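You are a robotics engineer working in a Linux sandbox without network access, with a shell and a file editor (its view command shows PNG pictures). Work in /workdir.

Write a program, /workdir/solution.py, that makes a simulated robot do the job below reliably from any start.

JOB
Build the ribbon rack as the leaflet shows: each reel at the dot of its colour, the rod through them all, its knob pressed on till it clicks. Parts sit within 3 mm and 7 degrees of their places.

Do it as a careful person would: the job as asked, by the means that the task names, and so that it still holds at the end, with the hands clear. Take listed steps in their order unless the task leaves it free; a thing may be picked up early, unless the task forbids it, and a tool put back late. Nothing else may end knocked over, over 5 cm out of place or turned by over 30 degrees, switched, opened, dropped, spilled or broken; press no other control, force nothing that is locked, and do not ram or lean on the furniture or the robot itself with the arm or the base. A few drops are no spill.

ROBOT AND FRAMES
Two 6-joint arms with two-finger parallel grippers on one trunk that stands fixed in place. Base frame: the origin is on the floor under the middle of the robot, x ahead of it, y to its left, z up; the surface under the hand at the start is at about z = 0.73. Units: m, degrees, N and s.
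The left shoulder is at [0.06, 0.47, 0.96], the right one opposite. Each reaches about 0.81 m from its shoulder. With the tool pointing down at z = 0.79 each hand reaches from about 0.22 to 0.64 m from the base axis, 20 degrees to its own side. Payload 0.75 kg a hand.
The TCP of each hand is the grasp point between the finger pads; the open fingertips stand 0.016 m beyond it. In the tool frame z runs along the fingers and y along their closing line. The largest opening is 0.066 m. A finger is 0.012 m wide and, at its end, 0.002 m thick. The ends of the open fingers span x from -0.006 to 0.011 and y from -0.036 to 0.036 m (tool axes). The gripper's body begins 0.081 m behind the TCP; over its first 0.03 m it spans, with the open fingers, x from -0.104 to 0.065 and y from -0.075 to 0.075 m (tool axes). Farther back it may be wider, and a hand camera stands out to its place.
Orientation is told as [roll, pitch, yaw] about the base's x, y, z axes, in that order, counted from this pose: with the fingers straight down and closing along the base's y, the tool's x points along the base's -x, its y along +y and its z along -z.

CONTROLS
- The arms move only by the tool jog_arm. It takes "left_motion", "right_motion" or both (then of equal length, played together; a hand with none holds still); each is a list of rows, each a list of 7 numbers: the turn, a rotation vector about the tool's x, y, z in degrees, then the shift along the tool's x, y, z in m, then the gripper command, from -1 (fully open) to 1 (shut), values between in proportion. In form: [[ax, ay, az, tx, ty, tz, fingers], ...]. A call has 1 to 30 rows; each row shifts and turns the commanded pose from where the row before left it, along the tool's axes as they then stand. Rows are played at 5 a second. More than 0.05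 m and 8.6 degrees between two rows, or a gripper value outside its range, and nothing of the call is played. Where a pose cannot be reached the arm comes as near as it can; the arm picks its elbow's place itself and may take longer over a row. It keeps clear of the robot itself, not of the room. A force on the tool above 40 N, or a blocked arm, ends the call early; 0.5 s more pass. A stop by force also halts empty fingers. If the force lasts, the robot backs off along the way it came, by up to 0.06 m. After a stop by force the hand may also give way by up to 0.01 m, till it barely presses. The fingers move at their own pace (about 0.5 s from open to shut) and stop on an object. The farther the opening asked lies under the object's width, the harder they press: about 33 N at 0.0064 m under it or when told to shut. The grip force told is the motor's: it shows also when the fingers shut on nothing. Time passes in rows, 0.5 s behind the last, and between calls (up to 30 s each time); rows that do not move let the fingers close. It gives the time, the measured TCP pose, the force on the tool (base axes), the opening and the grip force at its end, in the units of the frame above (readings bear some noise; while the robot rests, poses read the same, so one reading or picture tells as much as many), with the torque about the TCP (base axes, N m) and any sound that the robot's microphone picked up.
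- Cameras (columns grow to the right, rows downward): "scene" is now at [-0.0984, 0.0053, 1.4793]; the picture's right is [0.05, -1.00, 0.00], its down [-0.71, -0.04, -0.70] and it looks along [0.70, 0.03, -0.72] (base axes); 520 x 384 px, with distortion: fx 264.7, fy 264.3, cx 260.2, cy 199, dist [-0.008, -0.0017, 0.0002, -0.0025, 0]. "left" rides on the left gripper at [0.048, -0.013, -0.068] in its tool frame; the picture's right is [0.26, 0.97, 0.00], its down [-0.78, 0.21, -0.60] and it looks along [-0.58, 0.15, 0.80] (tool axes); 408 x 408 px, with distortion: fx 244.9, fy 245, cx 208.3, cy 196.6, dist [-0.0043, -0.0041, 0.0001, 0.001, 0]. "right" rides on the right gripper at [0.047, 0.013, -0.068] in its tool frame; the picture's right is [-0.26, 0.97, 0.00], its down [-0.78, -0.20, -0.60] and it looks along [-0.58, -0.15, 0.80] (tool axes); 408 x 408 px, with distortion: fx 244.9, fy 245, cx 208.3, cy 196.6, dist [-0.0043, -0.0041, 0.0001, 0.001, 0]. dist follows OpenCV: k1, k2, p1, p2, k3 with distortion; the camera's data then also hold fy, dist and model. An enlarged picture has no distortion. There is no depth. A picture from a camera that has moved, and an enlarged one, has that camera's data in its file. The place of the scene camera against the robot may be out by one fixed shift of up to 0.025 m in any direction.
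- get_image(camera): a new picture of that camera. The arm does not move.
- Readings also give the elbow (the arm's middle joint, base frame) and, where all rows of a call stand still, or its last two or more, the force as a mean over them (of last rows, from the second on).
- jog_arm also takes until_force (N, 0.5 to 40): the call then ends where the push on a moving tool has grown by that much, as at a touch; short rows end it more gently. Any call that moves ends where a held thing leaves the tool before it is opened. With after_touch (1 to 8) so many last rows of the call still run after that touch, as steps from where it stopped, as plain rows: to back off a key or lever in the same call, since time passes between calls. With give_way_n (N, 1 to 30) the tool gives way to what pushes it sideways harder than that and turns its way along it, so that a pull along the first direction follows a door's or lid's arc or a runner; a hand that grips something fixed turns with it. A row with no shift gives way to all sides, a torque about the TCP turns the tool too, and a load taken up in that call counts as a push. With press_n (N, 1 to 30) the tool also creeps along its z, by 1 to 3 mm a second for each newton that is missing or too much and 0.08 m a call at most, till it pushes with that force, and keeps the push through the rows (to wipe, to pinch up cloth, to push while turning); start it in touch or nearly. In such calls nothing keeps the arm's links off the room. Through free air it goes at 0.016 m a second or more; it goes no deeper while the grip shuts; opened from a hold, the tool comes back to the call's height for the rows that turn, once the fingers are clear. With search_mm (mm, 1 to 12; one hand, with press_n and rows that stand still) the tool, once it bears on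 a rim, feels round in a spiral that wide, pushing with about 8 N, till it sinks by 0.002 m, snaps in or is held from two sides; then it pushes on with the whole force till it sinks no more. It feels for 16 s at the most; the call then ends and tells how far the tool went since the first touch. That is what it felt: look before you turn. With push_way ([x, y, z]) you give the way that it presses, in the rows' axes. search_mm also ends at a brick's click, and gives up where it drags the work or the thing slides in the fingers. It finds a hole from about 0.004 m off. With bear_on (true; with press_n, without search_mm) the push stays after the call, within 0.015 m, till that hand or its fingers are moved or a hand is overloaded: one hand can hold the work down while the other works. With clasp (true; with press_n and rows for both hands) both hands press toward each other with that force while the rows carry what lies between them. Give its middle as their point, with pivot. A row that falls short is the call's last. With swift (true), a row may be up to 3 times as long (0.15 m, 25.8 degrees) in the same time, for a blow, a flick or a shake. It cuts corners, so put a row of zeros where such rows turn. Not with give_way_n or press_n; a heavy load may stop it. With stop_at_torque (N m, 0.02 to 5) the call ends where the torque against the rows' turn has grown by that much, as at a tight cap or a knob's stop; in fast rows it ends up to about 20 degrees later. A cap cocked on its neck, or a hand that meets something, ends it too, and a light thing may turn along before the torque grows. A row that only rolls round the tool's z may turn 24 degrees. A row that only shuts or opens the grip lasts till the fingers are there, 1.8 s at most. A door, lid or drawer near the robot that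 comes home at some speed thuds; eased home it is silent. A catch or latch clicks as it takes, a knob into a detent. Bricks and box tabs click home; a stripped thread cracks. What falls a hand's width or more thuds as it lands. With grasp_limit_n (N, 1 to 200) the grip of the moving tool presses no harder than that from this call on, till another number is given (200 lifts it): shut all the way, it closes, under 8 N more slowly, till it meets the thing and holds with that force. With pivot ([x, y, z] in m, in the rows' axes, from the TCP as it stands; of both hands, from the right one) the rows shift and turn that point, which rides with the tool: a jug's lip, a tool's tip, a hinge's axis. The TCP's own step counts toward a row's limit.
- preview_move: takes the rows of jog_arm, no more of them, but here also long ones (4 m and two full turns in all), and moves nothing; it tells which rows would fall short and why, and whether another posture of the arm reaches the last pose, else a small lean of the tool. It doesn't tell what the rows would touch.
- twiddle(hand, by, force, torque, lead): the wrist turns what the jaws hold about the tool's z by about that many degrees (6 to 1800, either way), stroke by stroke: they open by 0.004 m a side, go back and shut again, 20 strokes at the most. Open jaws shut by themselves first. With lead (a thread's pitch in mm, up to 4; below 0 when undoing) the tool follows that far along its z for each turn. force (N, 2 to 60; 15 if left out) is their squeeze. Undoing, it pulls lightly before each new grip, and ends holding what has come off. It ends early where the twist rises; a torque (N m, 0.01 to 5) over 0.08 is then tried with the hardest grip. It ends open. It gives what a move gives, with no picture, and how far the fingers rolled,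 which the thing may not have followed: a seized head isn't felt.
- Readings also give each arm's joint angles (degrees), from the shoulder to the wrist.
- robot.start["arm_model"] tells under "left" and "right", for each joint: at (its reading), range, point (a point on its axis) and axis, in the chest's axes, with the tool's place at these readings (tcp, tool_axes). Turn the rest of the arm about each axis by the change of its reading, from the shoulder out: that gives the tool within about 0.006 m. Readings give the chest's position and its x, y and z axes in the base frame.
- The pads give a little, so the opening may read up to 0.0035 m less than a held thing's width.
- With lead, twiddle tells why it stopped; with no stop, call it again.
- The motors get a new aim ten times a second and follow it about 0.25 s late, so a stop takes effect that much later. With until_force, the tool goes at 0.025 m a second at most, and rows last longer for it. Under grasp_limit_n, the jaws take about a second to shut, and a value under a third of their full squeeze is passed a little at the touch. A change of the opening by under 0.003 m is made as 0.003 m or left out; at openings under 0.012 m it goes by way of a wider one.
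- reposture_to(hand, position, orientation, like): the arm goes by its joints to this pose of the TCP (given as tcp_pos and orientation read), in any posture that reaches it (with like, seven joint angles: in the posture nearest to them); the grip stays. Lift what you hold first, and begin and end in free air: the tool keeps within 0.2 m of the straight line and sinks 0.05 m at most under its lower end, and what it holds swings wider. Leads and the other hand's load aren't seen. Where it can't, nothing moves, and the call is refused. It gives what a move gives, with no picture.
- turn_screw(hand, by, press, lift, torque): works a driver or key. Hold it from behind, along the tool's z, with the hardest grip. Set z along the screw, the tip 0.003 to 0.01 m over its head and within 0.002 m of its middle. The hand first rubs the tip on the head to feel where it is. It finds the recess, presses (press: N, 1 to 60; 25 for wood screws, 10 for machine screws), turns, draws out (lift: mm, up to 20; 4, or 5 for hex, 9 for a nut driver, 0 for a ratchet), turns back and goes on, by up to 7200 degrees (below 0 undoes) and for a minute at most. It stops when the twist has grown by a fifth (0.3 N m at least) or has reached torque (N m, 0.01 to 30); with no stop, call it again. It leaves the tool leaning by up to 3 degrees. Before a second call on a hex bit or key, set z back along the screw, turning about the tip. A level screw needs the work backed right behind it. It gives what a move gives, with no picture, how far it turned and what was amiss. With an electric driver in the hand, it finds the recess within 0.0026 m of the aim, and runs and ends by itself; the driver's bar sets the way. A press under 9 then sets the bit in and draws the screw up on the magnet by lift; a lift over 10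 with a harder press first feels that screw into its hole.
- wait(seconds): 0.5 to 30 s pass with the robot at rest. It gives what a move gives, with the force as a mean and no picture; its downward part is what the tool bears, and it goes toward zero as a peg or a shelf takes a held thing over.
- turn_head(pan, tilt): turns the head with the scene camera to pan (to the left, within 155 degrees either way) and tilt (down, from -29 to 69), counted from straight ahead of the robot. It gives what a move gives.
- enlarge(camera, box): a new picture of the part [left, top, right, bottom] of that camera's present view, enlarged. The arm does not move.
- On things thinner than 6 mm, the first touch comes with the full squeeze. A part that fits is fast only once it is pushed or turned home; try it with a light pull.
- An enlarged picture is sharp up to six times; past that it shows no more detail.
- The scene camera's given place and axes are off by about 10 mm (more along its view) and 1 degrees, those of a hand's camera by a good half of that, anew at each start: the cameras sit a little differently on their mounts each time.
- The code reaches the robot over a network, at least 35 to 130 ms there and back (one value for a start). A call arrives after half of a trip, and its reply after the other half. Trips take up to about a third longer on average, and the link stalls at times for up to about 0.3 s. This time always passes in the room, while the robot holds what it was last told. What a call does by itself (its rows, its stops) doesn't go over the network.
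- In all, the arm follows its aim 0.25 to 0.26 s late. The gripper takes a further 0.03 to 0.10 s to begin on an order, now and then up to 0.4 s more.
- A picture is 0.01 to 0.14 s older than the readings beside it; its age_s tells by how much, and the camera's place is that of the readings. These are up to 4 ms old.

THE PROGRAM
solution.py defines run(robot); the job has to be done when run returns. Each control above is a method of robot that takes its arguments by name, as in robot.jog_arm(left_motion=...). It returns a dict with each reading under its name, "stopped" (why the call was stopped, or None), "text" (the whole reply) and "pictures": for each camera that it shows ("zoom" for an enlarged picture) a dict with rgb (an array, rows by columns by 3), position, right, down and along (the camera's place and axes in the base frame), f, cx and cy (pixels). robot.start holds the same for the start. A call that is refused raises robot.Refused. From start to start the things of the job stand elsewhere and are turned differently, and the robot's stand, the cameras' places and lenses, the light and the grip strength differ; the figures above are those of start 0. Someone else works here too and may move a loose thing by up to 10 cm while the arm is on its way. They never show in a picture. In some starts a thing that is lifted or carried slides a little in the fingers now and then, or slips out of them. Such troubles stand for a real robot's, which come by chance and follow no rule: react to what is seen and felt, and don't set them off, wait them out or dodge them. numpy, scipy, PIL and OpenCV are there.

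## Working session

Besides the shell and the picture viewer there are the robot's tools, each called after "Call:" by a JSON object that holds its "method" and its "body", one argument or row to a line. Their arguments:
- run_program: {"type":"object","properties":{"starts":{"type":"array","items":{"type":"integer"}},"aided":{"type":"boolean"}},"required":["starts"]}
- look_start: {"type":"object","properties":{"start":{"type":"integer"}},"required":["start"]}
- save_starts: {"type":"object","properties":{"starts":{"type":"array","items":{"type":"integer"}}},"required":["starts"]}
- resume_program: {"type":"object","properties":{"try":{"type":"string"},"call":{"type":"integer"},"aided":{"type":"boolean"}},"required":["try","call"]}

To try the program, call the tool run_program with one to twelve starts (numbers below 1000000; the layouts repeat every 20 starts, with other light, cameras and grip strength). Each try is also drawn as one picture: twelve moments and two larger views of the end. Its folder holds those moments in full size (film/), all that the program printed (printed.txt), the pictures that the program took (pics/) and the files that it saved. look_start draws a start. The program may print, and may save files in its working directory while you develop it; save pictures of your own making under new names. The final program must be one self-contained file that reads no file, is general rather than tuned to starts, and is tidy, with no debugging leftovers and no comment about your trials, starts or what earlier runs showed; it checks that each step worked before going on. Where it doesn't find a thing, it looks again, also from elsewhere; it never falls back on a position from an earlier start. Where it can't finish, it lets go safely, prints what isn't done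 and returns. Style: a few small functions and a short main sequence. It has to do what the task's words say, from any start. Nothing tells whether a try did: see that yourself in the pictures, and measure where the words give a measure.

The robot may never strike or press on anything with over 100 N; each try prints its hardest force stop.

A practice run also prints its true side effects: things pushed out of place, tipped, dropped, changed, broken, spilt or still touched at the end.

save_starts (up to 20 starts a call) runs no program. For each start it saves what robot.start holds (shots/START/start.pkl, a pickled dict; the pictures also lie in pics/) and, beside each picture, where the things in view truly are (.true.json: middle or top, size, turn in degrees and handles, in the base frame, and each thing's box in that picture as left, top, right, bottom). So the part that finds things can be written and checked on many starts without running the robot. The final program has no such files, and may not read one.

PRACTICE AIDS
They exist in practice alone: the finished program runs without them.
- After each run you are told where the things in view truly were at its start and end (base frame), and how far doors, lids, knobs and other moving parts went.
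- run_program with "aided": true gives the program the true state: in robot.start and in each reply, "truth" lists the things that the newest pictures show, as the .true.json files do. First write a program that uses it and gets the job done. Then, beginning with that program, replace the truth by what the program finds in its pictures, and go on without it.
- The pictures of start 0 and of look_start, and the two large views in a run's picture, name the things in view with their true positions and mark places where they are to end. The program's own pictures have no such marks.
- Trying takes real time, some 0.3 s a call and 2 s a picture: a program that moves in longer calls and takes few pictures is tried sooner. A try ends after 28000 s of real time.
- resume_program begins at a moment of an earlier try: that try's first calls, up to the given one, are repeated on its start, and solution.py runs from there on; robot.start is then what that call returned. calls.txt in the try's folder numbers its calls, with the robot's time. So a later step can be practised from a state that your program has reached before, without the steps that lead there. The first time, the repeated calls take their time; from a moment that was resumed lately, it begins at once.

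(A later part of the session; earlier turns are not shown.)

```bash
cd /workdir && cat src/z_main.py src/f_eyes.py
```

```text
# ---------------------------------------------------------------- the job

Step = namedtuple('Step', 'part goal stops')


def calibrate(bench, arm):
    """Shows the hand's camera the fingers, at two openings and before various things, till its mount is known."""
    shots = []
    for heading, tilt in (0, 35), (-30, 20), (10, 55), (-60, 35):
        travel(bench, arm, bench.kit.mat.world @ post((-20, arm.side * 200, 170), arm.side * heading, tilt))
        for width in 28, FULL_OPENING:
            arm.set_fingers(width)
            shots.append((arm.camera.view(), finger_pair(arm.opening, arm.hand)))
        if bench.calibrate(arm, shots):
            return


def survey(bench):
    """Finds the mat and the base, and learns how the cameras sit and how the arms' readings err."""
    if not bench.find_mat():
        travel_both(bench, {arm: post((330, arm.side * 480, 1020), 0, 10) for arm in bench.arms})
        if not bench.find_mat():
            raise Stuck('the mat was not found')
    bench.find_base()
    for arm in bench.arms:
        calibrate(bench, arm)
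        for (x, y, z), heading, tilt in ((-20, 200, 170), 0, 10), ((40, 330, 160), -90, 20), ((-40, 300, 170), -40, 20):
            travel(bench, arm, bench.kit.mat.world @ post((x, arm.side * y, z), arm.side * heading, tilt))
            bench.look(arm)
    locate_base(bench)


def colour_costs(bench, spots, middle):
    """For each spot, which is a list of solids, how unlike each paint it looks."""
    costs, seen = np.zeros((len(spots), len(PAINTS))), np.zeros(len(spots))
    for x, y, heading in ((-110, 0, 0), (-70, 50, -30), (-70, -50, 30), (-140, 30, 0), (-30, 90, -60)):
        travel(bench, bench.left, post(middle + (x, y, 150), heading, 10))
        bench.look(bench.left, {bench.kit.base: SLIDING}, [(bench.head, middle, 300)])
        for sighting in (Sighting(view, bench.bodies) for view in bench.views):
            for k, spot in enumerate(spots):
                shows = binary_erosion(np.isin(sighting.solid, [id(solid) for solid in spot]))
                costs[k] += np.minimum(sighting.unlike[shows], 0.7).sum(0)
                seen[k] += shows.sum()
        if seen.min() > 8:
            break
    if (seen <= 8).sum() > len(spots) // 6:
        raise Stuck('the colours could not be seen')
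    return costs / np.maximum(seen, 8)[:, None]


def share_colours(costs):
    return [COLOURS[k] for k in linear_sum_assignment(costs[:, COLOURS])[1]]


def match_reels(bench):
    """Returns the reels in the order of the dots that have their colours, and whether the base is turned round."""
    kit = bench.kit
    ribbons = [[solid for solid in reel.solids if solid.paint == DOT] for reel in kit.reels]
    colours = share_colours(colour_costs(bench, ribbons, np.mean([reel.world[:3, 3] for reel in kit.reels], 0)))
    for ribbon, colour in zip(ribbons, colours):
        for solid in ribbon:
            solid.paint = colour
    dots = [solid for solid in kit.base.solids if solid.paint == DOT]
    costs = colour_costs(bench, [[dot] for dot in dots], carry(kit.base.world, BASE_TOP * Z))
    row = (costs[:, WOOD] - costs[:, COLOURS].min(1)).reshape(6, 2).sum(0).argmax()
    for dot, blank, colour in zip(dots[row::2], dots[1 - row::2], share_colours(costs[row::2])):
        dot.paint, blank.paint = colour, WOOD
    return [kit.reels[colours.index(dot.paint)] for dot in dots[row::2]], row == 1


def leaflet(kit, reels, turned_round):
    """The leaflet's steps in three stages; each stage locks in the parts of the one before."""
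    slots = [kit.on_base(0, slot_y(k), SLOT_FLOOR) for k in (6, 0, 5, 4, 3, 2, 1)]
    bays = [kit.on_base(0, slot_y(k + 0.5), AXLE) for k in range(6)]
    standing = [Step(plate, slot, slots) for plate, slot in zip(kit.ends + kit.dividers, slots)]
    standing += [Step(reel, bay, bays) for reel, bay in zip(reels, bays)]
    rests = [Place(kit.mat, kit.rod.local @ turned(Z, turn)) for turn in (0, 180)]
    rod = Step(kit.rod, kit.on_base(0, -1, AXLE - 1, 180 * turned_round), rests)
    knob = Step(kit.knob, kit.on_base(0, 116, AXLE - 1, 180 * turned_round), [])
    return standing, [rod], [knob] + [Step(rail, kit.on_base(x, 0, 48), []) for rail, x in zip(kit.rails, (50, -50))]


def open_steps(steps):
    return [step for step in steps if not getattr(step.part, 'clicked', step.part.sits(step.goal))]


def advance(bench, step):
    """Brings a part one leg nearer to its goal."""
    if step.part is bench.kit.knob and step.part.sits(step.goal, 9, 15):
        return press_home(bench)
    others = [part for part in bench.kit.parts if part is not step.part]
    stops = [stop for stop in step.stops if not any(part.sits(stop, 8, 180) for part in others)]
    way = plan(bench, step.part, step.goal, stops)
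    take(bench, step.part, way)
    put(bench, way.arm, way.place)
    if way.place is step.goal:
        for arm in bench.arms:
            arm.setbacks.clear()


def inspect(bench, parts):
    """Looks over the rack from both sides and from above; raises Missing for a part that is not in it."""
    base, before = bench.kit.base, [part.local for part in parts]
    rise(bench)
    travel_both(bench, {arm: base.world @ post((-110, arm.side * 190, 150), -arm.side * 60, 15) for arm in bench.arms})
    bench.check(bench.right, {base: SLIDING})
    closely = [(camera, carry(base.world, (0, 0, AXLE)), 300) for camera in (bench.head, bench.right.camera)]
    bench.check(bench.left, {base: SLIDING, **dict.fromkeys(parts, RESTING)}, closely)
    restore(parts, before)


def work(bench, steps):
    """Works at the first open step till none is left, and makes good what goes wrong on the way."""
    parts, effort, trouble = [step.part for step in steps], Counter(), None
    while max(effort.values(), default=0) < 24:
        part = next((step.part for step in open_steps(steps)), None)
        effort[part] += 1
        try:
            recover(bench)
            if not open_steps(steps):
                return inspect(bench, parts)
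            draw_base(bench)
            advance(bench, open_steps(steps)[0])
        except Missing as missing:
            bench.lost.append(missing.thing if missing.thing in parts else bench.kit.base)
            trouble = f'the {missing} keeps going astray'
        except Stuck as stuck:
            effort[part] += 5
            trouble = stuck
        else:
            continue
        if effort[part] > 5:
            for arm in bench.arms:
                arm.setbacks.append(arm.hand.local)
    raise Stuck(trouble)


def withdraw(bench):
    """Puts down whatever is still held and takes the hands clear."""
    for put_down, arm in product((set_aside, leave), bench.arms):
        with suppress(Stuck, Missing):
            if arm.held:
                put_down(bench, arm)
    with suppress(Stuck, Missing):
        rise(bench)
        step_aside(bench)


def run(robot):
    bench, stages = Bench(robot), []
    try:
        survey(bench)
        stages = leaflet(bench.kit, *match_reels(bench))
        for steps in stages:
            work(bench, steps)
    except Stuck as trouble:
        left = Counter(step.part.name for steps in stages for step in open_steps(steps))
        undone = ', '.join(f'{n} x {name}' for name, n in left.items()) or 'not known'
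        print(f'Stopped: {trouble}. Not in place: {undone}.')
    finally:
        withdraw(bench)
# ---------------------------------------------------------------- looking

# How far a body may have shifted and turned along its own axes since it was last seen.
RESTING, SLIDING = [1.5, 1.5, 1.5, 1, 1, 1], [1.5, 1.5, 0, 0, 0, 0.7]
IN_HAND, STEADY = [1.5, 0.4, 1.5, 1, 2, 1], [0.5, 0.5, 0.5, 0.1, 0.1, 0.1]


class Bench:
    """The robot, the kit and what is known of where everything is."""

    def __init__(self, robot):
        self.kit = Kit()
        reading = robot.wait(seconds=0.5)
        self.left, self.right = self.arms = Arm(robot, 'left', 1, reading), Arm(robot, 'right', -1, reading)
        self.left.mate, self.right.mate = self.right, self.left
        self.head = Camera(robot, 'scene')
        self.trunk = Body('trunk', [box((-200, 165), (-560, 560), (700, 835), 'unknown', 500)])
        self.views, self.lost = [], []

    @property
    def things(self):
        return [thing for thing in self.kit.things if thing not in self.lost]

    @property
    def bodies(self):
        return [self.kit.table] + self.things + [body for arm in self.arms for body in arm.bodies + arm.limbs]

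    def surroundings(self, *but):
        return Bulk([body for body in [self.trunk, self.kit.table] + self.things if body not in but])

    def find_mat(self):
        """Sweeps the head's picture for the laid-out mat, from several heights; returns whether it was found."""
        kit, view, tries = self.kit, self.head.view(), []
        bodies, laid_out = [self.trunk, kit.table] + kit.things, [kit.mat, kit.holders] + kit.parts
        free, middle = {kit.mat: [20, 20, 0, 0, 0, 3], self.head: [3, 3, 10, 1, 1, 1]}, pose((430, 0, MAT_HEIGHT))
        for height in range(-60, 61, 20):
            restore(free, (middle, raised(self.head.given, height)))
            for shifts, turns, width in ((200, 8), (8, 4), 4), ((16, 2), (3, 1), 2):
                slides = kit.mat.local @ variations(shifts, shifts, 0, 0, 0, turns)
                sweep(view, bodies, laid_out, kit.mat, slides, width)
            fit = Fit([view], bodies, free, laid_out, (7, 4, 3))
            tries.append((fit.agreement()[0], [body.local for body in free]))
        share, best = max(tries, key=lambda t: t[0])
        restore(free, best)
        return share > 0.45

    def find_base(self):
        """Sweeps a closer picture for the base; returns whether it was found."""
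        base, before = self.kit.base, self.kit.base.local
        rack = [thing for thing in self.things if thing.rides_on(base)]
        view = self.head.close_view(base.world[:3, 3], 650)
        Fit([view], self.bodies, {self.head: [1, 1, 1, 0.2, 0.2, 0.2]}, [self.kit.mat, self.kit.holders], (7, 4, 3))
        for shifts, turns, width in ((120, 5), (36, 4), 4), ((12, 1.5), (6, 1), 2.5):
            sweep(view, self.bodies, rack, base, base.local @ variations(shifts, shifts, 0, 0, 0, turns), width)
        share, total = Fit([view], self.bodies, {base: [5, 5, 0, 0, 0, 3]}, rack, (7, 4, 3)).agreement(base)
        if share < 0.65 or total < 40:
            base.local = before
        return base.local is not before

    def calibrate(self, arm, shots):
        """Finds how the hand's camera sits from (view, fingers) pairs; returns whether the last two bear it out."""
        walls = [box((-900, 900), (-900, 900), (300, 310), 'white', 500),
                 box((-310, -300), (-900, 900), (-900, 900), 'white', 500)]
        backdrop, camera = [Body('backdrop', walls, arm.hand)], arm.camera
        shifted, tries = variations((18, 2), (18, 2), (18, 2), 0, 0, 0) @ camera.given, []
        for (view, fingers), width in product(shots, (9, 5)):
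            camera.local = camera.given
            sweep(view, fingers + backdrop, fingers, camera, shifted, width)
            Fit([view], fingers + backdrop, {camera: [6, 6, 6, 0.5, 0.5, 0.5]}, fingers)
            score = sum(sweep(v, f + backdrop, f, camera, camera.local[None], 2) for v, f in shots)
            tries.append((score, camera.local))
        camera.local = max(tries, key=lambda t: t[0])[1]
        fits = [Fit([v], f + backdrop, {camera: [1, 1, 1, 0.2, 0.2, 0.2]}, f, (3,)) for v, f in shots[-2:]]
        return all(fit.agreement()[0] > 0.8 for fit in fits)

    def look(self, arm, free={}, closely=()):
        """Fits the hand and the free things to a new picture and to close views, given as (camera, point, width)."""
        view, spread = arm.camera.view(), arm.spread()
        if spread[3:].max() > 1.5:
            turns = arm.camera.local @ variations(0, 0, 0, (10, 1), (10, 1), (6, 2)) @ inverse(arm.camera.local)
            sweep(view, self.bodies, self.things, arm.hand, arm.hand.local @ turns, 5)
        self.views = [view] + [camera.close_view(point, width) for camera, point, width in closely]
        carriers = {arm.hand: spread, **{camera.parent or camera: STEADY for camera, _, _ in closely}}
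        Fit(self.views, self.bodies, carriers, [thing for thing in self.things if thing is not arm.held], (12, 7))
        carriers[arm.hand] = np.minimum(spread, 2)
        fit = Fit(self.views, self.bodies, {**carriers, **free}, self.things, (7, 4, 3))
        for body in free:
            fit = self.regain(fit, {**carriers, **free}, body, arm.held if body is arm.grasp else body)
        if fit.agreement()[0] > 0.5:
            arm.learn(fit.covariance[:6, :6])
            self.trunk.local = between(self.left.stand, self.right.stand, 0.5)
        else:
            arm.reckon()
        return fit

    def regain(self, fit, free, body, thing):
        """Sweeps for a thing that fits badly and may have slid, at rest or in the fingers; returns the best fit."""
        share, total = fit.agreement(thing)
        if share > 0.45 or total < 20:
            return fit
        if body is thing:
            at = pose(carry(body.local, body.middle))
            slides = at @ variations((15, 1.5), (15, 1.5), 0, 0, 0, (12, 1.5)) @ inverse(at) @ body.local
        else:
            slides = variations((12, 1.5), 0, (12, 1.5), 0, (30, 2), 0) @ body.local
        before = [b.local for b in free]
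        tries = [(max(share + 0.2, 0.5), fit, before)]
        for view in self.views:
            sweep(view, self.bodies, [thing], body, slides, 3)
            fit = Fit(self.views, self.bodies, free, self.things, (7, 4, 3))
            share, found = fit.agreement(thing)
            tries.append((share * min(1, 1.5 * found / total), fit, [b.local for b in free]))
            restore(free, before)
        _, fit, best = max(tries, key=lambda t: t[0])
        restore(free, best)
        return fit

    def check(self, arm, free, closely=()):
        """Looks, and raises Missing if the base or another of the free things is not there."""
        before = [body.local for body in free]
        fit = self.look(arm, free, closely)
        for thing in self.things:
            if thing in free and fit.denies(thing):
                restore(free, before)
                raise Missing(thing)
        return fit


def restore(bodies, locals_):
    for body, local in zip(bodies, locals_):
        body.local = local


def sunk(poses, points):
    """How far these points, at each of these poses in the mat's frame, would lie under the mat or the table."""
    at = points @ np.swapaxes(poses[..., :3, :3], -1, -2) + poses[..., None, :3, 3]
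    beside = (np.abs(at[..., :2]) > (163, 438)).any(-1)
    return np.maximum(0, (-at[..., 2] - MAT_THICKNESS * beside).max(-1))


def likely_poses(part, skin, sightings, guesses):
    """The poses of a part that the sightings bear out best, from the guesses, random hints and their turnings."""
    to_middle, back = pose(part.middle), pose(-part.middle)
    faces = poses_from(np.c_[np.zeros((24, 3)), Rotation.create_group('O').as_rotvec(degrees=True)])

    def support(poses, points):
        depth = sunk(inverse(part.parent.world) @ poses, skin[:60, :3])
        return sum(sighting.support(skin[:points], poses) for sighting in sightings) - np.maximum(depth - 4, 0) / 10

    def climb(poses):
        for scale in np.geomspace(6, 0.5, 14):
            steps = RANDOM.normal(size=(len(poses), 24, 6)) * (RANDOM.random((len(poses), 24, 6)) < 0.6)
            steps[:, 0] = 0
            steps *= scale * np.r_[1, 1, 1, np.full(3, 130 / part.size)]
            tries = poses[:, None] @ to_middle @ poses_from(steps.reshape(-1, 6)).reshape(-1, 24, 4, 4) @ back
            scores = support(tries.reshape(-1, 4, 4), int(150 + 150 / scale)).reshape(-1, 24)
            poses = tries[np.arange(len(poses)), scores.argmax(1)]
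        return poses[np.argsort(-support(poses, 2000))]

    yaws = poses_from(np.outer(RANDOM.uniform(0, 360, 4000), np.eye(6)[5]))
    leans = poses_from(np.outer(np.maximum(RANDOM.uniform(-45, 45, 4000), 0), np.eye(6)[3]))
    seeds = np.vstack([sighting.hints(skin, yaws @ leans @ faces[RANDOM.integers(24, size=4000)])
                       for sighting in sightings])
    poses = climb(np.vstack([guesses, distinct(part, seeds[np.argsort(-support(seeds, 60))[:600]], 40)]))
    for _ in range(2):
        turnings = distinct(part, poses, 2)[:, None] @ to_middle @ faces @ back
        poses = climb(distinct(part, np.vstack([poses[:12], *turnings]), 40))
    return distinct(part, climb(poses[:12]), 6)


def distinct(part, poses, most):
    """The first of these poses, leaving out those that look like an earlier one."""
    kept = poses[:1]
    for T in poses[1:]:
        misses = (np.linalg.inv(kept) @ T)[:, None] @ part.turns
        alike = (np.trace(misses, axis1=2, axis2=3) > 3.9) & (np.linalg.norm(misses[..., :3, 3], axis=2) < 10)
        if not alike.any():
            kept = np.vstack([kept, [T]])
        if len(kept) == most:
            break
    return kept


def best_fit(bench, part, skin, sightings, poses):
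    """Fits the part's edges from each of these poses and keeps the best; returns how sure that is, from 0 to 1."""
    bulk, others, tries = Bulk([part], part.world), bench.surroundings(part), []
    for T in poses:
        part.local = inverse(part.parent.world) @ T
        for reaches in (12, 7), (7, 4, 3):
            fit = Fit(bench.views, bench.bodies + [part], {part: [4, 4, 4, 10, 10, 10]}, [part], reaches)
        share, total = fit.agreement(faint=True)
        sunk_or_afloat = max(0, sunk(part.local, part.corners) - 1, bulk.gap(part.world, others, 30) - 4)
        sureness = share * total / (total + 30) - sunk_or_afloat / 10
        support = sum(sighting.support(skin, part.world[None])[0] for sighting in sightings[-6:])
        tries.append((sureness + support / 4, sureness * (support > 0.3), part.local))
    _, sureness, part.local = max(tries, key=lambda t: t[0])
    part.local = raised(part.local, sunk(part.local, part.corners))
    return sureness
```

```bash
cd /workdir && cat src/e_arm.py src/c_kit.py
```

```text
# ---------------------------------------------------------------- the arms

UPPER_ARM, FOREARM, WRIST = np.array([60.0, 0, 300]), 300.0, 200.0
EASY_SPAN, FULL_OPENING = 585.0, 66.0
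JOINT_LOW, JOINT_HIGH = np.array([-170, -98, 28, -168, 16, -168]), np.array([170, 66, 168, 168, 120, 168])
DEAD_BAND = np.array([0.28, 0.7, 0.4, 0.1, 0.1, 0.15])
STIFFNESS = np.array([1.42, 8.0, 6.5, 0.8, 1.6, 0.8])


def links(side, q):
    """The frames of the six joints and of the tool; side is 1 for the left arm and -1 for the right."""
    frames = [pose((60, 470 * side, 960), (0, 0, -side * q[0]))]
    for at, axis, angle in (((0, 0, 0), Y, q[1]), (UPPER_ARM, Y, q[2]), (FOREARM * Z, -side * Z, q[3]),
                            ((0, 0, 0), Y, q[4]), ((0, 0, 0), -side * Z, q[5]), (WRIST * Z, Z, 0)):
        frames.append(frames[-1] @ pose(at, axis * angle))
    return frames


def joints_for(side, T):
    """Joint angles for one or many tool poses."""
    wrist = T[..., :3, 3] - WRIST * T[..., :3, 2] - (60, 470 * side, 960)
    upper, span = np.linalg.norm(UPPER_ARM), np.linalg.norm(wrist, axis=-1)
    bend = np.arccos(np.clip((span ** 2 - upper ** 2 - FOREARM ** 2) / (2 * upper * FOREARM), -1, 1))
    lean = np.arctan2(np.hypot(wrist[..., 0], wrist[..., 1]), wrist[..., 2])
    lean -= np.arctan2(FOREARM * np.sin(bend), upper + FOREARM * np.cos(bend))
    offset, swing = np.arctan2(UPPER_ARM[0], UPPER_ARM[2]), np.arctan2(wrist[..., 1], wrist[..., 0])
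    R = Rotation.from_euler('yz', np.stack([lean + bend, swing], -1).reshape(-1, 2)).inv().as_matrix()
    R = R.reshape(T.shape[:-2] + (3, 3)) @ T[..., :3, :3]
    roll, spin = np.arctan2(R[..., 1, 2], R[..., 0, 2]), np.arctan2(R[..., 2, 1], -R[..., 2, 0])
    pitch = np.arccos(np.clip(R[..., 2, 2], -1, 1))
    q = np.stack([-side * swing, lean - offset, bend + offset, -side * roll, pitch, -side * spin], -1)
    return np.degrees(q)


def jacobian(side, q):
    """Shift and turn of the tool, in its own frame, for a degree of each joint."""
    frames = links(side, q)
    back = inverse(frames[-1])
    columns = []
    for frame, axis in zip(frames, (-side * Z, Y, Y, -side * Z, Y, -side * Z)):
        local = back @ frame
        way = local[:3, :3] @ axis
        columns.append(np.r_[np.radians(np.cross(local[:3, 3], way)), way])
    return np.array(columns).T


def read_pose(reply, name):
    T = np.eye(4)
    T[:3, :3] = Rotation.from_euler('xyz', reply[name + '_orientation'], degrees=True).as_matrix()
    T[:3, 3] = np.array(reply[name + '_tcp_pos']) * 1000
    return T @ FINGERS_DOWN


def went_wrong(reply):
    return bool(reply['stopped']) or 'out of reach' in reply['text']


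def jog(aims, **manner):
    """Plays rows of joint angles on one arm or both, and notices when a hand loses what it holds."""
    first = next(iter(aims))
    try:
        reply = first.robot.jog_arm(**{arm.name + '_motion': arm.rows(rows) for arm, rows in aims.items()}, **manner)
    except first.robot.Refused as refusal:
        raise Stuck(f'a move was refused ({refusal})') from None
    for arm in first, first.mate:
        arm.take_reading(reply)
        if arm in aims:
            arm.aim = arm.q.copy() if went_wrong(reply) else np.array(aims[arm][-1])
    for arm in first, first.mate:
        if arm.held and (arm.opening < 2.5 or f'{arm.name} hand): the held thing left' in str(reply['stopped'])):
            lost, arm.held = arm.held, None
            raise Missing(lost)
    return reply


class Arm:
    """One arm. `hand` is where the hand truly is, from the readings and what the pictures have taught."""

    def __init__(self, robot, name, side, reading):
        self.robot, self.name, self.side = robot, name, side
        self.hand = Body('hand', palm_shape())
        self.fingers = finger_pair(FULL_OPENING, self.hand)
        self.bodies = [self.hand] + self.fingers
        self.grasp, self.held, self.way, self.mate = Body('grasp', (), self.hand), None, None, None
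        self.camera = Camera(robot, name, self.hand, read_pose(reading, name))
        self.limbs = [Body('limb', [box((-35, reach), (-35, 35), (-30, 330), 'unknown', 30)]) for reach in (95, 40)]
        self.errors = np.zeros(10)
        self.doubt = np.diag([1, 1, 1, 2, 2, 3, 20, 20, 3, 1.5]) ** 2
        self.rest, self.seen_at = np.zeros(6), np.eye(4)
        self.width, self.setbacks = FULL_OPENING, []
        self.take_reading(reading)
        self.aim = self.q.copy()

    @property
    def stand(self):
        return pose(self.errors[6:9], self.errors[9] * Z)

    def joints(self, T):
        """The readings at which the hand would truly be at T."""
        return joints_for(self.side, inverse(self.stand) @ T) - self.errors[:6]

    def tool(self, q):
        return self.stand @ links(self.side, q + self.errors[:6])[-1]

    def strain(self, T):
        """Costs for many hand poses, which grow toward the joints' limits and near poses where the hand got stuck."""
        q = self.joints(T)
        room = np.minimum(q - JOINT_LOW, JOINT_HIGH - q)
        costs = np.where(room.min(-1) > 0, (3 * np.exp(-room / (10, 10, 14, 10, 12, 10))).sum(-1), np.inf)
        for near in (inverse(setback) @ T for setback in self.setbacks):
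            costs += 4 * (np.linalg.norm(near[:, :3, 3], axis=1) < 95) * (np.trace(near, axis1=1, axis2=2) > 3.8)
        return costs

    def within_reach(self, T):
        """The pose, drawn toward the shoulder if the arm would be nearly stretched, and within the joints' limits."""
        wrist = backed(T, WRIST)[:3, 3] - carry(self.stand, (60, 470 * self.side, 960))
        T = pose(unit(wrist) * min(0, EASY_SPAN - np.linalg.norm(wrist))) @ T
        return self.tool(np.clip(self.joints(T), JOINT_LOW, JOINT_HIGH))

    def take_reading(self, reply):
        self.q = joints_for(self.side, read_pose(reply, self.name))
        self.opening = reply[self.name + '_opening'] * 1000
        for finger, s in zip(self.fingers, (-1, 1)):
            finger.local = pose(s * self.opening / 2 * Y)
        self.reckon()

    def reckon(self):
        T = self.tool(self.q)
        distance, angle = apart(self.seen_at, T)
        rest = self.rest * np.exp(-(distance / 80) ** 2 - (angle / 25) ** 2)
        self.hand.local = T @ pose(rest[:3], rest[3:])
        for limb, frame in zip(self.limbs, links(self.side, self.q + self.errors[:6])[1:3]):
            limb.local = self.stand @ frame

    def error_terms(self):
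        T = self.hand.local
        back = T[:3, :3].T
        stand = np.block([[back, (back @ np.radians(np.cross(Z, T[:3, 3])))[:, None]], [np.zeros((3, 3)), back[:, 2:]]])
        return np.c_[jacobian(self.side, self.q), stand]

    def spread(self):
        terms = self.error_terms()
        return np.sqrt(np.diag(terms @ self.doubt @ terms.T)) + (1.5, 1.5, 1.5, 0.5, 0.5, 0.5)

    def learn(self, covariance):
        """Takes the hand's pose, just fitted to a picture, into the model of the readings' errors."""
        terms = self.error_terms()
        noise = 4 * covariance + np.diag([1, 1, 1, 0.08, 0.08, 0.08])
        gain = self.doubt @ terms.T @ np.linalg.inv(terms @ self.doubt @ terms.T + noise)
        self.errors += gain @ twist(inverse(self.tool(self.q)) @ self.hand.local)
        self.doubt -= gain @ terms @ self.doubt
        self.seen_at = self.tool(self.q)
        self.rest = twist(inverse(self.seen_at) @ self.hand.local)

    def rows(self, aims):
        poses = [links(self.side, q)[-1] for q in [self.aim, *aims]]
        steps = [twist(inverse(a) @ b) for a, b in zip(poses, poses[1:])]
        return [[*map(float, np.r_[s[3:], s[:3] / 1000]), 1 - 2 * float(self.width) / FULL_OPENING] for s in steps]

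    def in_steps(self, aims):
        """The aims with more between them where a step is longer than a row may be."""
        out = [self.aim]
        for q in aims:
            before = out[-1]
            n = int(max(np.array(apart(links(self.side, before)[-1], links(self.side, q)[-1])) / (42, 7.5))) + 1
            out += [before + (q - before) * k / n for k in range(1, n + 1)]
        return out[1:]

    def play(self, aims):
        """Commands these joint angles, one row each; returns the reply."""
        aims = self.in_steps(aims)
        for first in range(0, len(aims), 30):
            part = aims[first:first + 30]
            reply = jog({self: part})
            if went_wrong(reply):
                break
        return reply

    def lead(self, path):
        """The path with each joint commanded ahead by its dead band."""
        aims, lead = [], self.aim - self.q
        for before, q in zip([self.q, *path], path):
            lead = np.clip(np.clip(lead, -DEAD_BAND, DEAD_BAND) + 6 * (q - before), -DEAD_BAND, DEAD_BAND)
            aims.append(q + lead)
        return np.array(aims)

    def follow(self, path):
        """Moves through these joint angles in free air, and learns from where the joints come to rest."""
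        start, aims = self.q, self.lead(path)
        reply = self.play(aims)
        if not went_wrong(reply):
            self.aim = self.aim - np.clip(path[-1] - self.q, -0.5, 0.5) * (np.abs(self.q - start) > 0.15) * 0.6
            self.aim = self.q + np.clip(self.aim - self.q, -3, 3)
        return reply

    def bend(self, force, point):
        """How far the joints must be commanded on to push with this force at this point."""
        back = inverse(self.hand.local)
        push, lever = back[:3, :3] @ force, carry(back, point)
        J = jacobian(self.side, self.q)
        return (np.degrees(push @ J[:3]) + np.cross(lever, push) @ J[3:]) / 1000 / STIFFNESS

    def press(self, stations, point):
        """Goes through (pose, force, rows) stations, pushing at `point` with each station's force."""
        path, bends, here, bend = [], [], self.hand.local, np.zeros(6)
        for T, force, n in stations:
            after = self.bend(force, point)
            path += [between(here, T, k / n) for k in range(1, n + 1)]
            bends += [bend + (after - bend) * k / n for k in range(1, n + 1)]
            here, bend = T, after
        return self.play(self.lead(self.joints(np.array(path)) + self.q - self.joints(self.hand.local)) + bends)

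    def settle(self, T, near=0.8, tries=6):
        """Steps to T till the readings agree with it; returns the distance left."""
        for _ in range(tries):
            if max(apart(self.hand.local, T)) < near:
                break
            self.glide(T, 6)
        return apart(self.hand.local, T)[0]

    def line(self, T, step):
        """Joint angles along the straight way to T, about `step` apart."""
        here = self.hand.local
        distance, angle = apart(here, T)
        n = int(max(distance / step, angle / min(5, step / 2))) + 2
        return self.joints(np.array([between(here, T, k / n) for k in range(1, n + 1)])) + self.q - self.joints(here)

    def glide(self, T, step=10):
        return self.follow(self.line(T, step))

    def arc(self, start, end):
        """Joint angles along the joints' own way between two postures, easing in and out."""
        distance, angle = apart(self.tool(start), self.tool(end))
        n = int(max(distance / 22, angle / 5, np.abs(end - start).max() / 6)) + 2
        return start + np.outer(0.5 - 0.5 * np.cos(np.arange(1, n + 1) * np.pi / n), end - start)

    def set_fingers(self, width):
        self.width = width
        return self.play([self.aim] * 2)


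# ---------------------------------------------------------------- the kit

MAT_HEIGHT, MAT_THICKNESS = 739.0, 9.0
SLOT_PITCH, SLOT_FLOOR, BASE_TOP, AXLE = 34.0, 20.0, 32.0, 60.0
ROD_TIP, ROD_NECK, ROD_BUTT = 122.0, -104.0, -122.0
REEL_STANDS = [(x, y) for x in (-40.5, 84.5) for y in (230.3, 305.3, 380.3)]
COLOURS = [PAINT_NAMES.index(name) for name in ('red', 'pink', 'yellow', 'blue', 'purple', 'green')]


def plate_shape(paint):
    outline = [(-22, 0), (22, 0), (22, 48), (16, 54), (-16, 54), (-22, 48)]
    return [prism(outline, (-3, 3), paint), lathe([(-3.05, 4.9), (3.05, 4.9)], 'hole', at=(0, 0, 40), sides=20)]


def end_shape():
    pins = [lathe([(24, 2.5), (33, 2.5), (36, 1.2)], 'steel', 'z', (x, 0, 0), 12) for x in (-50, 50)]
    return plate_shape('brown') + [box((-58, 58), (-3, 3), (12.6, 24), 'brown')] + pins


def reel_shape():
    flanges = [lathe([(y * 12, 28), (y * 10.4, 28)], 'white') for y in (-1, 1)]
    rings = [lathe([(-12 - out, r), (12 + out, r)], paint)
             for out, r, paint in ((0.04, 21.9, 'dot'), (0.08, 14, 'white'), (0.12, 8, 'hole'))]
    return flanges + [lathe([(-10.4, 26.7), (10.4, 26.7)], 'dot')] + rings


def rod_shape():
    return [lathe([(ROD_NECK, 3.7), (ROD_TIP - 6, 3.7), (ROD_TIP, 1.4)], 'steel', sides=16),
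            lathe([(ROD_BUTT, 8.5), (ROD_BUTT + 3, 11), (ROD_NECK - 2, 11), (ROD_NECK, 9)], 'brown', sides=24)]


def knob_shape():
    return [lathe([(-11, 10), (-10, 11), (8, 11), (11, 8)], 'red', sides=24),
            lathe([(-11.05, 5.3), (0, 5.3)], 'hole', sides=16)]


def rail_shape():
    holes = [lathe([(-4.05, 3.5), (4.05, 3.5)], 'hole', 'z', (0, y, 0), 16) for y in (-102, 102)]
    return [box((-6, 6), (-114, 114), (-4, 4), 'brown')] + holes


def base_shape():
    """The base, with a row of dots on either side; the pictures tell which of the two rows is there."""
    solids = [box((-62, 62), (-125, 125), (2, BASE_TOP), 'wood')]
    solids += [box((-22.3, 22.3), slot_y(k) + np.array([-3.3, 3.3]), (31.9, 32.05), 'slot') for k in range(7)]
    for y in slot_y(np.arange(6) + 0.5):
        solids += [lathe([(31.9, 6.5), (32.05, 6.5)], 'dot', 'z', (x, y, 0), 20) for x in (-34, 34)]
        solids += [prism([(s * 9.5, 32), (s * 24, 32), (s * 24, 39.3), (s * 20.8, 39.3)], (y - 11, y + 11), 'wood')
                   for s in (-1, 1)]
    return solids


def slot_y(k):
    return (k - 3) * SLOT_PITCH


def mat_body():
    """The mat with its grid; the origin is in the middle of its top."""
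    layers = ((-0.8, 0), 'mat'), ((-9, -0.8), 'wood')
    mat = Body('mat', [box((-164.7, 164.7), (-439.7, 439.7), zs, paint, 3) for zs, paint in layers],
               local=pose((400, 0, MAT_HEIGHT)))
    grid = [(x, y, 0, *Y, *Z, *Z) for x in range(-150, 151, 50) for y in range(-424, 425, 3)]
    grid += [(x, y, 0, *X, *Z, *Z) for y in range(-425, 426, 50) for x in range(-149, 150, 3)]
    mat.edges = np.vstack([mat.edges, grid])
    return mat


def holders_shape():
    solids = [box((63.2, 127.2), (-411.8, -179.8), (0, 10), 'wood'),
              box((-101.8, -37.8), (-359.9, -229.9), (0, 10), 'wood')]
    solids += [box((-62, -38), (y - 7, y + 7), (0, 18), 'unknown') for y in (-76, 70)]
    solids += [box((x - 11, x + 11), (y - 6, y + 6), (0, 12), 'unknown') for x in (-97.7, -141.9) for y in (-60, 60)]
    solids += [box((x - 22, x + 22), (y - 12, y + 12), (0, 7), 'unknown') for x, y in REEL_STANDS]
    return solids + [box((-138, -110), (201, 221), (0, 5), 'unknown')]


FINGERS_DOWN = np.diag([-1.0, 1.0, -1.0, 1.0])
Grip = namedtuple('Grip', 'pose across opening cost')


def post(at, heading, tilt):
    """A hand's pose with the fingers tilted from straight down toward the heading."""
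    return pose(at) @ turned(Z, heading) @ turned(Y, -tilt) @ FINGERS_DOWN


def grip(point, depth, heading, tilt, widths, cost, roll=np.eye(4)):
    """The fingertips `depth` beyond a point of a part; at heading 0 they close along the part's y."""
    return Grip(pose(point) @ roll @ post((0, 0, 0), heading, tilt) @ pose((-2.8, 0, depth - 16)), *widths, cost)


# For each kind of part: the grips to fit it with, and further ones to pick it up however it has fallen.
PLATE_GRIPS = [grip((0, 0, 30), 0, 0, t, (6, 20), ((t - 35) / 25) ** 2) for t in (0, 10, 20, 28, 35, 42, 50, 57)]
PLATE_SPARE = [grip((0, 0, 32), 0, 0, t, (6, 20), 1) for t in (-70, -45, -20, 70)]
PLATE_SPARE += [grip((0, 0, 27), 0, 0, t, (6, 20), 2) for t in (-135, -100, 100, 135, 180)]
PLATE_SPARE += [grip((0, 0, z), 1.6 - 4.4 * abs(np.cos(np.radians(t))), 90, s * t, (44, 56), 1) for s in (-1, 1)
                for z, t in [*product((41, 33), (38, 45, 52, 60, 68, 78, 90)), *product((42,), (102, 114, 125, 135))]]
PLATE_SPARE += [grip((0, 0, 27), 1.6 - 4.4 * abs(np.sin(np.radians(t))), 0, t, (54, 66), 2, turned(X, s * 90))
                for s in (-1, 1) for t in (-35, 0, 35)]
CROSSBAR_GRIPS = [grip((x, 0, 18.3), 1.6 - 5.2 * abs(np.sin(np.radians(t))), 0, t, (11, 22), 2, turned(X, s * 90))
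                  for x in (-35, 35) for s in (-1, 1) for t in (-40, -20, 0, 20, 40)]
REEL_GRIPS = [grip((0, 0, 0), 8, 90, t, (54, 66), ((t - 10) / 40) ** 2) for t in range(-40, 41, 8)]
REEL_SPARE = [grip((0, 0, 0), 4, 90, s * t, (54, 66), 1) for s in (-1, 1) for t in (48, 56, 64, 72, 80, 90)]
REEL_SPARE += [grip((0, 0, 20), 6, 0, 0, (24, 36), 1)]
ROD_GRIPS = [grip((0, -115, 0), 7, 90, t, (22, 32), ((t - 25) / 20) ** 2) for t in (5, 12, 18, 25, 32, 40)]
ROD_SPARE = [grip((0, y, 0), depth, 90, t, (7, 18), 2 - depth / 4)
             for y in (-85, -30, 30) for t in (-25, 0, 25) for depth in (2.5, 5)]
BACKING_GRIPS = [grip((0, -116, 0), 5, 90, t, (22, 32), ((t - 60) / 20) ** 2) for t in (30, 40, 50, 60)]
KNOB_GRIPS = [grip((0, 1, 0), 3, -90, t, (22, 32), ((t - 45) / 20) ** 2) for t in (15, 25, 35, 40, 45, 55, 65)]
HEAD_PUSHES = [grip((0, ROD_BUTT - 3, -3), 0, 90, t, (0, 0), ((t - 55) / 15) ** 2) for t in (40, 48, 55, 62)]
KNOB_PUSHES = [grip((0, 14.5, -3), 0, -90, t, (0, 0), ((t - 55) / 15) ** 2) for t in (40, 48, 55, 62)]
KNOB_SPARE = [grip((0, 0, 0), 3, -90, t, (22, 32), 1) for t in (-90, -70, -55, -45, -30, -15, 0, 78, 90)]
RAIL_GRIPS = [grip((0, y, 0), 3 - t / 20, 90, t, (12, 18), (y / 90) ** 2 + (t / 40) ** 2 + lean / 5, turned(Y, lean))
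              for y in (0, -40, -78, -105) for t in (0, 15, 25, 35, 42) for lean in (0, 8)]
RAIL_SPARE = [grip((0, y, 0), 3, 90, t, (8, 18), 1, turned(Y, 90)) for y in (0, -40, -78) for t in (-20, 0, 20)]
RAIL_SPARE += [grip((0, -105, 0), 0, 90, t, (across, 20), 3, turned(Y, roll + lean)) for t in (35, 52)
               for across, roll in ((12, 0), (8, 90)) for lean in (-12, 0, 12)]


class Place(Body):
    """Where a part may be set, on the mat or on the base, and what that adds to the cost of its way."""

    def __init__(self, parent, local, cost=0):
        super().__init__('place', (), parent, local)
        self.cost = cost


class Part(Body):
    """A piece of the kit, with the ways to hold it and the turns that leave it looking the same."""

    def __init__(self, name, solids, mat, at, grips=(), spare=(), spins=1, reversible=True):
        super().__init__(name, solids, mat, pose(at))
        self.grips, self.spare, self.last_place = grips, spare, None
        self.corners = np.vstack([solid.corners for solid in solids])
        self.middle, self.size = (self.corners.min(0) + self.corners.max(0)) / 2, np.ptp(self.corners, axis=0).max()
        self.turns = np.array([turned(Y, 360 * k / spins) @ turned(Z, 180 * n)
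                               for k in range(spins) for n in range(1 + reversible)])

    def miss(self, place):
        """How far the part is from a place, as shift and turn, taken in the nearest of its like poses."""
        misses = self.within(place) @ self.turns
        return twist(misses[np.trace(misses, axis1=1, axis2=2).argmax()])

    def sits(self, place, shift=4.0, turn=7.0):
        miss = np.abs(self.miss(place))
        return miss[:3].max() < shift and miss[3:].max() < turn

    def skin(self):
        """Points spread over the part's surface, each with its normal and its paint."""
        alone, rows = [Body(self.name, self.solids)], []
        for turn in (Rotation.create_group('I') * Rotation.from_rotvec((0.3, 0.2, 0))).as_rotvec(degrees=True):
            frame = pose(self.middle, turn) @ pose(-3000 * Z)
            rays = unit(np.c_[RANDOM.uniform(-0.6, 0.6, (3000, 2)) * self.size, np.full(3000, 3000)])
            depth, paint, normal, _ = cast(alone, frame, rays)
            hit = paint > DOT
            rows.append(np.c_[carry(frame, rays[hit] * depth[hit, None]), normal[hit] @ frame[:3, :3].T, paint[hit]])
        return RANDOM.permutation(np.vstack(rows))[:4000].astype(np.float32)


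class Kit:
    """Every thing of the job, first where the mat's holders would have it."""

    def __init__(self):
        self.mat = mat = mat_body()
        leaflet = prism([(200, -9), (330, -9), (330, 260), (290, 260)], (-290, 290), 'unknown')
        self.table = Body('table', [box((-185, 320), (-500, 460), (-40, -9), 'wood', 500), leaflet], mat)
        self.holders = Body('holders', holders_shape(), mat)
        self.base = Part('base', base_shape(), mat, (70, 0, 0), reversible=False)
        self.ends = [Part('end', end_shape(), mat, (-69.8, y, 0), PLATE_GRIPS, PLATE_SPARE + CROSSBAR_GRIPS)
                     for y in (-249.9, -339.9)]
        self.dividers = [Part('divider', plate_shape('white'), mat, (95.2, y, 0), PLATE_GRIPS, PLATE_SPARE)
                         for y in -199.8 - 48 * np.arange(5)]
        self.reels = [Part('reel', reel_shape(), mat, (x, y, 28), REEL_GRIPS, REEL_SPARE, 48) for x, y in REEL_STANDS]
        self.rod = Part('rod', rod_shape(), mat, (-50.4, -0.5, 16), ROD_GRIPS, ROD_SPARE, 36, False)
        self.knob = Part('knob', knob_shape(), mat, (-124, 211.4, 11), KNOB_GRIPS, KNOB_SPARE, 36, False)
        self.knob.clicked = False
        self.rails = [Part('rail', rail_shape(), mat, (x, 0, 11), RAIL_GRIPS, RAIL_SPARE, 2) for x in (-97.7, -141.9)]
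        self.parts = self.ends + self.dividers + self.reels + [self.rod, self.knob] + self.rails
        self.things = [mat, self.holders, self.base] + self.parts

    def on_base(self, x, y, z, turn=0):
        return Place(self.base, turned(Z, turn) @ pose((x, y, z)))


def finger_shape(side):
    """One finger, with its tip's inner face at y = 0."""
    corners = [(x, y, 16) for x in (-2.1, 7.8) for y in (-0.1, 1.7)]
    corners += [(19, 5.8, -45.6), (19.9, 29.5, -46.1), (-23.3, 5.8, -42.6), (-23.3, 29.5, -42.6)]
    return [Solid(np.array(corners) * (1, side, 1), 'black', 1.0),
            lathe([(side * 7, 13), (side * 34, 13)], 'unknown', at=(17, 0, -49), sides=10),
            box((-25, 22), (side * 7, side * 40), (-81, -42), 'unknown')]


def finger_pair(opening, hand=None):
    return [Body('finger', finger_shape(side), hand, pose(side * opening / 2 * Y)) for side in (-1, 1)]


def palm_shape():
    """The gripper's body, its bracket, the camera and the wrist, in the tool's frame."""
    return [box((-30, 35), (-75, 75), (-150, -81), 'unknown'), box((-106, -30), (-26, 26), (-150, -81), 'unknown'),
            box((35, 66), (-30, 30), (-105, -60), 'unknown'), box((-35, 35), (-35, 35), (-235, -150), 'unknown')]
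```

```bash
cd /workdir && grep -n -E '^(s14[0-9]|s15[0-2]|!!)' runs/057_start238/log.txt | cut -c1-330 | head -60; ls runs/057_start238 | grep -E '^s14[3-9]|^s15[0-2]'; cat exp/debug.py | head -120
```

```text
224:!! put c727 1694s Missing base
271:!! grasp c864 2000s Missing base
272:!! put c865 2002s Missing base
294:!! grasp c930 2122s Missing base
295:!! put c931 2124s Missing base
317:!! grasp c994 2240s Missing base
318:!! put c995 2242s Missing base
340:!! grasp c1056 2362s Missing base
341:!! put c1057 2364s Missing base
362:!! grasp c1116 2476s Missing base
363:!! put c1117 2478s Missing base
413:!! put c1299 2846s Missing rail
430:!! locate_part c1345 3065s Stuck the rail was not found
447:!! locate_part c1387 3288s Stuck the rail was not found
464:!! locate_part c1431 3501s Stuck the rail was not found
481:!! locate_part c1475 3721s Stuck the rail was not found
498:!! locate_part c1519 3939s Stuck the rail was not found
499:!! work c1519 3939s Stuck the rail was not found
s143_thread_rod.jpg
s144_thread_rod.jpg
s145_thread_rod.jpg
s146_thread_rod.jpg
s147_thread_rod.jpg
s148_thread_rod.jpg
s149_thread_rod.jpg
s150_thread_rod.jpg
s151_thread_rod.jpg
s152_thread_rod.jpg

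# ---- debugging wrappers (practice only)
import sys,time,pickle,traceback
PICS=[0]; STATES=open('states.pkl','wb'); JOGS=open('jogs.pkl','wb'); LAST=[None]; FINDS=open('finds.pkl','wb')
def every(b): return [b.kit.table]+b.kit.things+[x for a in b.arms for x in a.bodies+a.limbs]+[b.head]+[x for a in b.arms for x in (a.camera,a.grasp)]
np.set_printoptions(precision=1,suppress=True,linewidth=220,floatmode='fixed')
SHOT=[0]; CALLS=[0]; LOGF=open('log.txt','w'); T0=time.time()
def log(*a): print(*a,file=LOGF,flush=True)
def shot(name,fit,sc=1.25):
    ims=[]
    for m in fit.marks:
        v=m.view; k=sc*408/max(v.size)
        im=cv2.resize(v.rgb.clip(0,255).astype(np.uint8),None,fx=k,fy=k,interpolation=cv2.INTER_CUBIC)
        px=v.project(m.in_camera()); ok=(m.weight>0.1)&(np.abs(m.misses())<1.2)
        for p,g in zip(px,ok): cv2.circle(im,tuple(np.round(((p+0.5)*k-0.5)*16).astype(int)),13,(0,255,0) if g else (255,0,255),-1,cv2.LINE_AA,4)
        ims.append(cv2.copyMakeBorder(im,0,max(0,510-im.shape[0]),0,0,0)[:510])
    if ims: cv2.imwrite('s%03d_%s.jpg'%(SHOT[0],name),np.hstack(ims)[...,::-1],[cv2.IMWRITE_JPEG_QUALITY,85])
class Counting:
    def __init__(s,r): s.r=r; s.start=r.start; s.Refused=r.Refused
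    def __getattr__(s,n):
        def f(**k):
            CALLS[0]+=1; r=getattr(s.r,n)(**k)
            PICS[0]+=len(r.get('pictures',()))
            if r.get('truth'): LAST[0]=r['truth']
            extra=[l for l in r['text'].split('\n') if n in('jog_arm','wait') and not l.startswith(('t:','left_','right_','chest','head','stops so far','left joints','right joints'))and 'joints allow' not in l]
            if extra and any(e.strip() for e in extra): log('   TEXT',CALLS[0],' | '.join(extra)[:300])
            return r
        return f
_jog=jog
def jog(aims,**kw):
    before={a.name:(a.q.copy(),a.aim.copy()) for a in aims}
    r=_jog(aims,**kw); who=[sys._getframe(k).f_code.co_name for k in range(1,6) ]
    pickle.dump(dict(c=CALLS[0],t=r['t'],who=who,arms={a.name:dict(q0=before[a.name][0],aim0=before[a.name][1],rows=np.array(v),q=a.q.copy(),mate=a.mate.q.copy(),force=r[a.name+'_wrist_force'],held=a.held and a.held.name,opening=a.opening) for a,v in aims.items()}),JOGS); JOGS.flush()
    if len(aims)==2: log('   both c%d'%CALLS[0],r['left_wrist_force'],r['right_wrist_force'],r.get('heard'),r['stopped'])
    return r
_look=Bench.look
def look(self,arm,free={},*a,**k):
    before={b:b.local.copy() for b in [arm.hand,*free]}
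    E=every(self); pre=[b.local.copy() for b in E]; pic=PICS[0]; spread=arm.spread()
    fit=_look(self,arm,free,*a,**k)
    pickle.dump(dict(n=SHOT[0]+1,pic=pic,arm=arm.name,pre=pre,post=[b.local.copy() for b in E],parent=[E.index(b.parent) if b.parent else -1 for b in E],spread=spread,lost=[E.index(b) for b in self.lost],
        errors=[x.errors.copy() for x in self.arms],free={E.index(b):v for b,v in free.items()},cams=[v.camera.name for v in self.views],paints=[[s.paint for s in b.solids] for b in E],held=[E.index(x.held) if x.held else -1 for x in self.arms]),STATES); STATES.flush()
    SHOT[0]+=1; fr=sys._getframe(1); job=None
    while fr.f_code.co_name in('look','check'):
        if isinstance(fr.f_locals.get('self'),Delivery): job=fr.f_locals['self']
        fr=fr.f_back
    who=fr.f_code.co_name
    s='  s%03d c%d %s %s %.2f'%(SHOT[0],CALLS[0],who,arm.name[0],fit.agreement()[0])
    for b,T in before.items():
        t=twist(inverse(T)@b.local); shown=arm.held if b is arm.grasp else b
        s+=' | %s %.1f/%.1f'%(b.name,np.linalg.norm(t[:3]),np.linalg.norm(t[3:]))
        if b is not arm.hand and shown is not None: s+=' (%.2f %d)'%fit.agreement(shown)
    if job: s+=' miss %s'%np.r_[job.miss(),job.part.miss(job.place)[3:]]
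    log(s); shot(who,fit); return fit
Bench.look=look
def traced(name,say,owner=None):
    f=getattr(owner,name) if owner else globals()[name]
    def g(*a,**k):
        try: r=f(*a,**k)
        except (Stuck,Missing) as e:
            log('!!',name,'c%d %ds'%(CALLS[0],time.time()-T0),type(e).__name__,e); raise
        s=say(r,*a)
        if s is not None: log(name,'c%d %ds'%(CALLS[0],time.time()-T0),s)
        return r
    if owner: setattr(owner,name,g)
    else: globals()[name]=g
def where(p): return '%s %s'%(p.parent.name,twist(p.local))
traced('plan',lambda w,b,p,*a:'%s cost %.1f'%(p.name,w.cost)+' %s tilt %d across %d at %s -> %s'%(w.arm.name,np.degrees(np.arccos(-w.grip.pose[2,2])),w.grip.across,w.grip.pose[:3,3],where(w.place)))
traced('grasp',lambda r,b,p,w:'%s open %.1f grip err %s'%(p.name,w.arm.opening,twist(inverse(p.world@w.turn@w.grip.pose)@w.arm.hand.world)))
traced('put',lambda r,b,a,pl:'%s base %s'%([(p.name,p.miss(pl)) for p in b.kit.parts if p.sits(pl,10,30)],twist(b.kit.base.local)[[0,1,5]]))
traced('colour_costs',lambda r,b,spots,m:' '.join('%s%.2f/%.2f'%(PAINT_NAMES[COLOURS[c[COLOURS].argmin()]][:2],c[COLOURS].min(),c[WOOD]) for c in r))
traced('match_reels',lambda r,b:'%s %s'%([b.kit.reels.index(x) for x in r[0]],r[1]))
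traced('draw_base',lambda r,b:None)
traced('find_base',lambda r,b:'%s %s'%(r,twist(b.kit.base.local)[[0,1,5]]),Bench)
traced('find_mat',lambda r,b:'%s %s'%(r,twist(b.kit.mat.local)[[0,1,5]]),Bench)
traced('calibrate',lambda r,b,a,v:'%s %s'%(r,a.camera.local[:3,3]),Bench)
traced('press_home',lambda r,b:'ok %s'%where(b.kit.knob))
traced('inspect',lambda r,*a:'ok')
traced('set_aside',lambda r,*a:'ok')
traced('locate_part',lambda r,b,p:'%s %s world middle %s'%(p.name,where(p),carry(p.world,p.middle)))
traced('work',lambda r,*a:'ok')
def truth(name):
    return [(t.get('name'),t.get('middle'),t.get('turn')) for t in LAST[0] or () if name in str(t.get('name'))]
_confirm=best_fit
def best_fit(bench,part,skin,sightings,poses):
    r=_confirm(bench,part,skin,sightings,poses); T=part.local
    fit=Fit(bench.views,bench.bodies+[part],{part:[.01]*6},[part],(3,)); part.local=T
    SHOT[0]+=1; shot('confirm',fit); log('  s%03d confirm %ds %.2f (%.2f %d) %s'%(SHOT[0],time.time()-T0,r,*fit.agreement(),where(part)),carry(part.world,part.middle)); pickle.dump(dict(n=SHOT[0],truth=LAST[0],part=every(bench).index(part),ok=r,local=part.local),FINDS); FINDS.flush(); return r
_run=run
def run(robot):
    try: _run(Counting(robot))
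    except Exception: log(traceback.format_exc()); raise
    log('END c%d %ds'%(CALLS[0],time.time()-T0))
```

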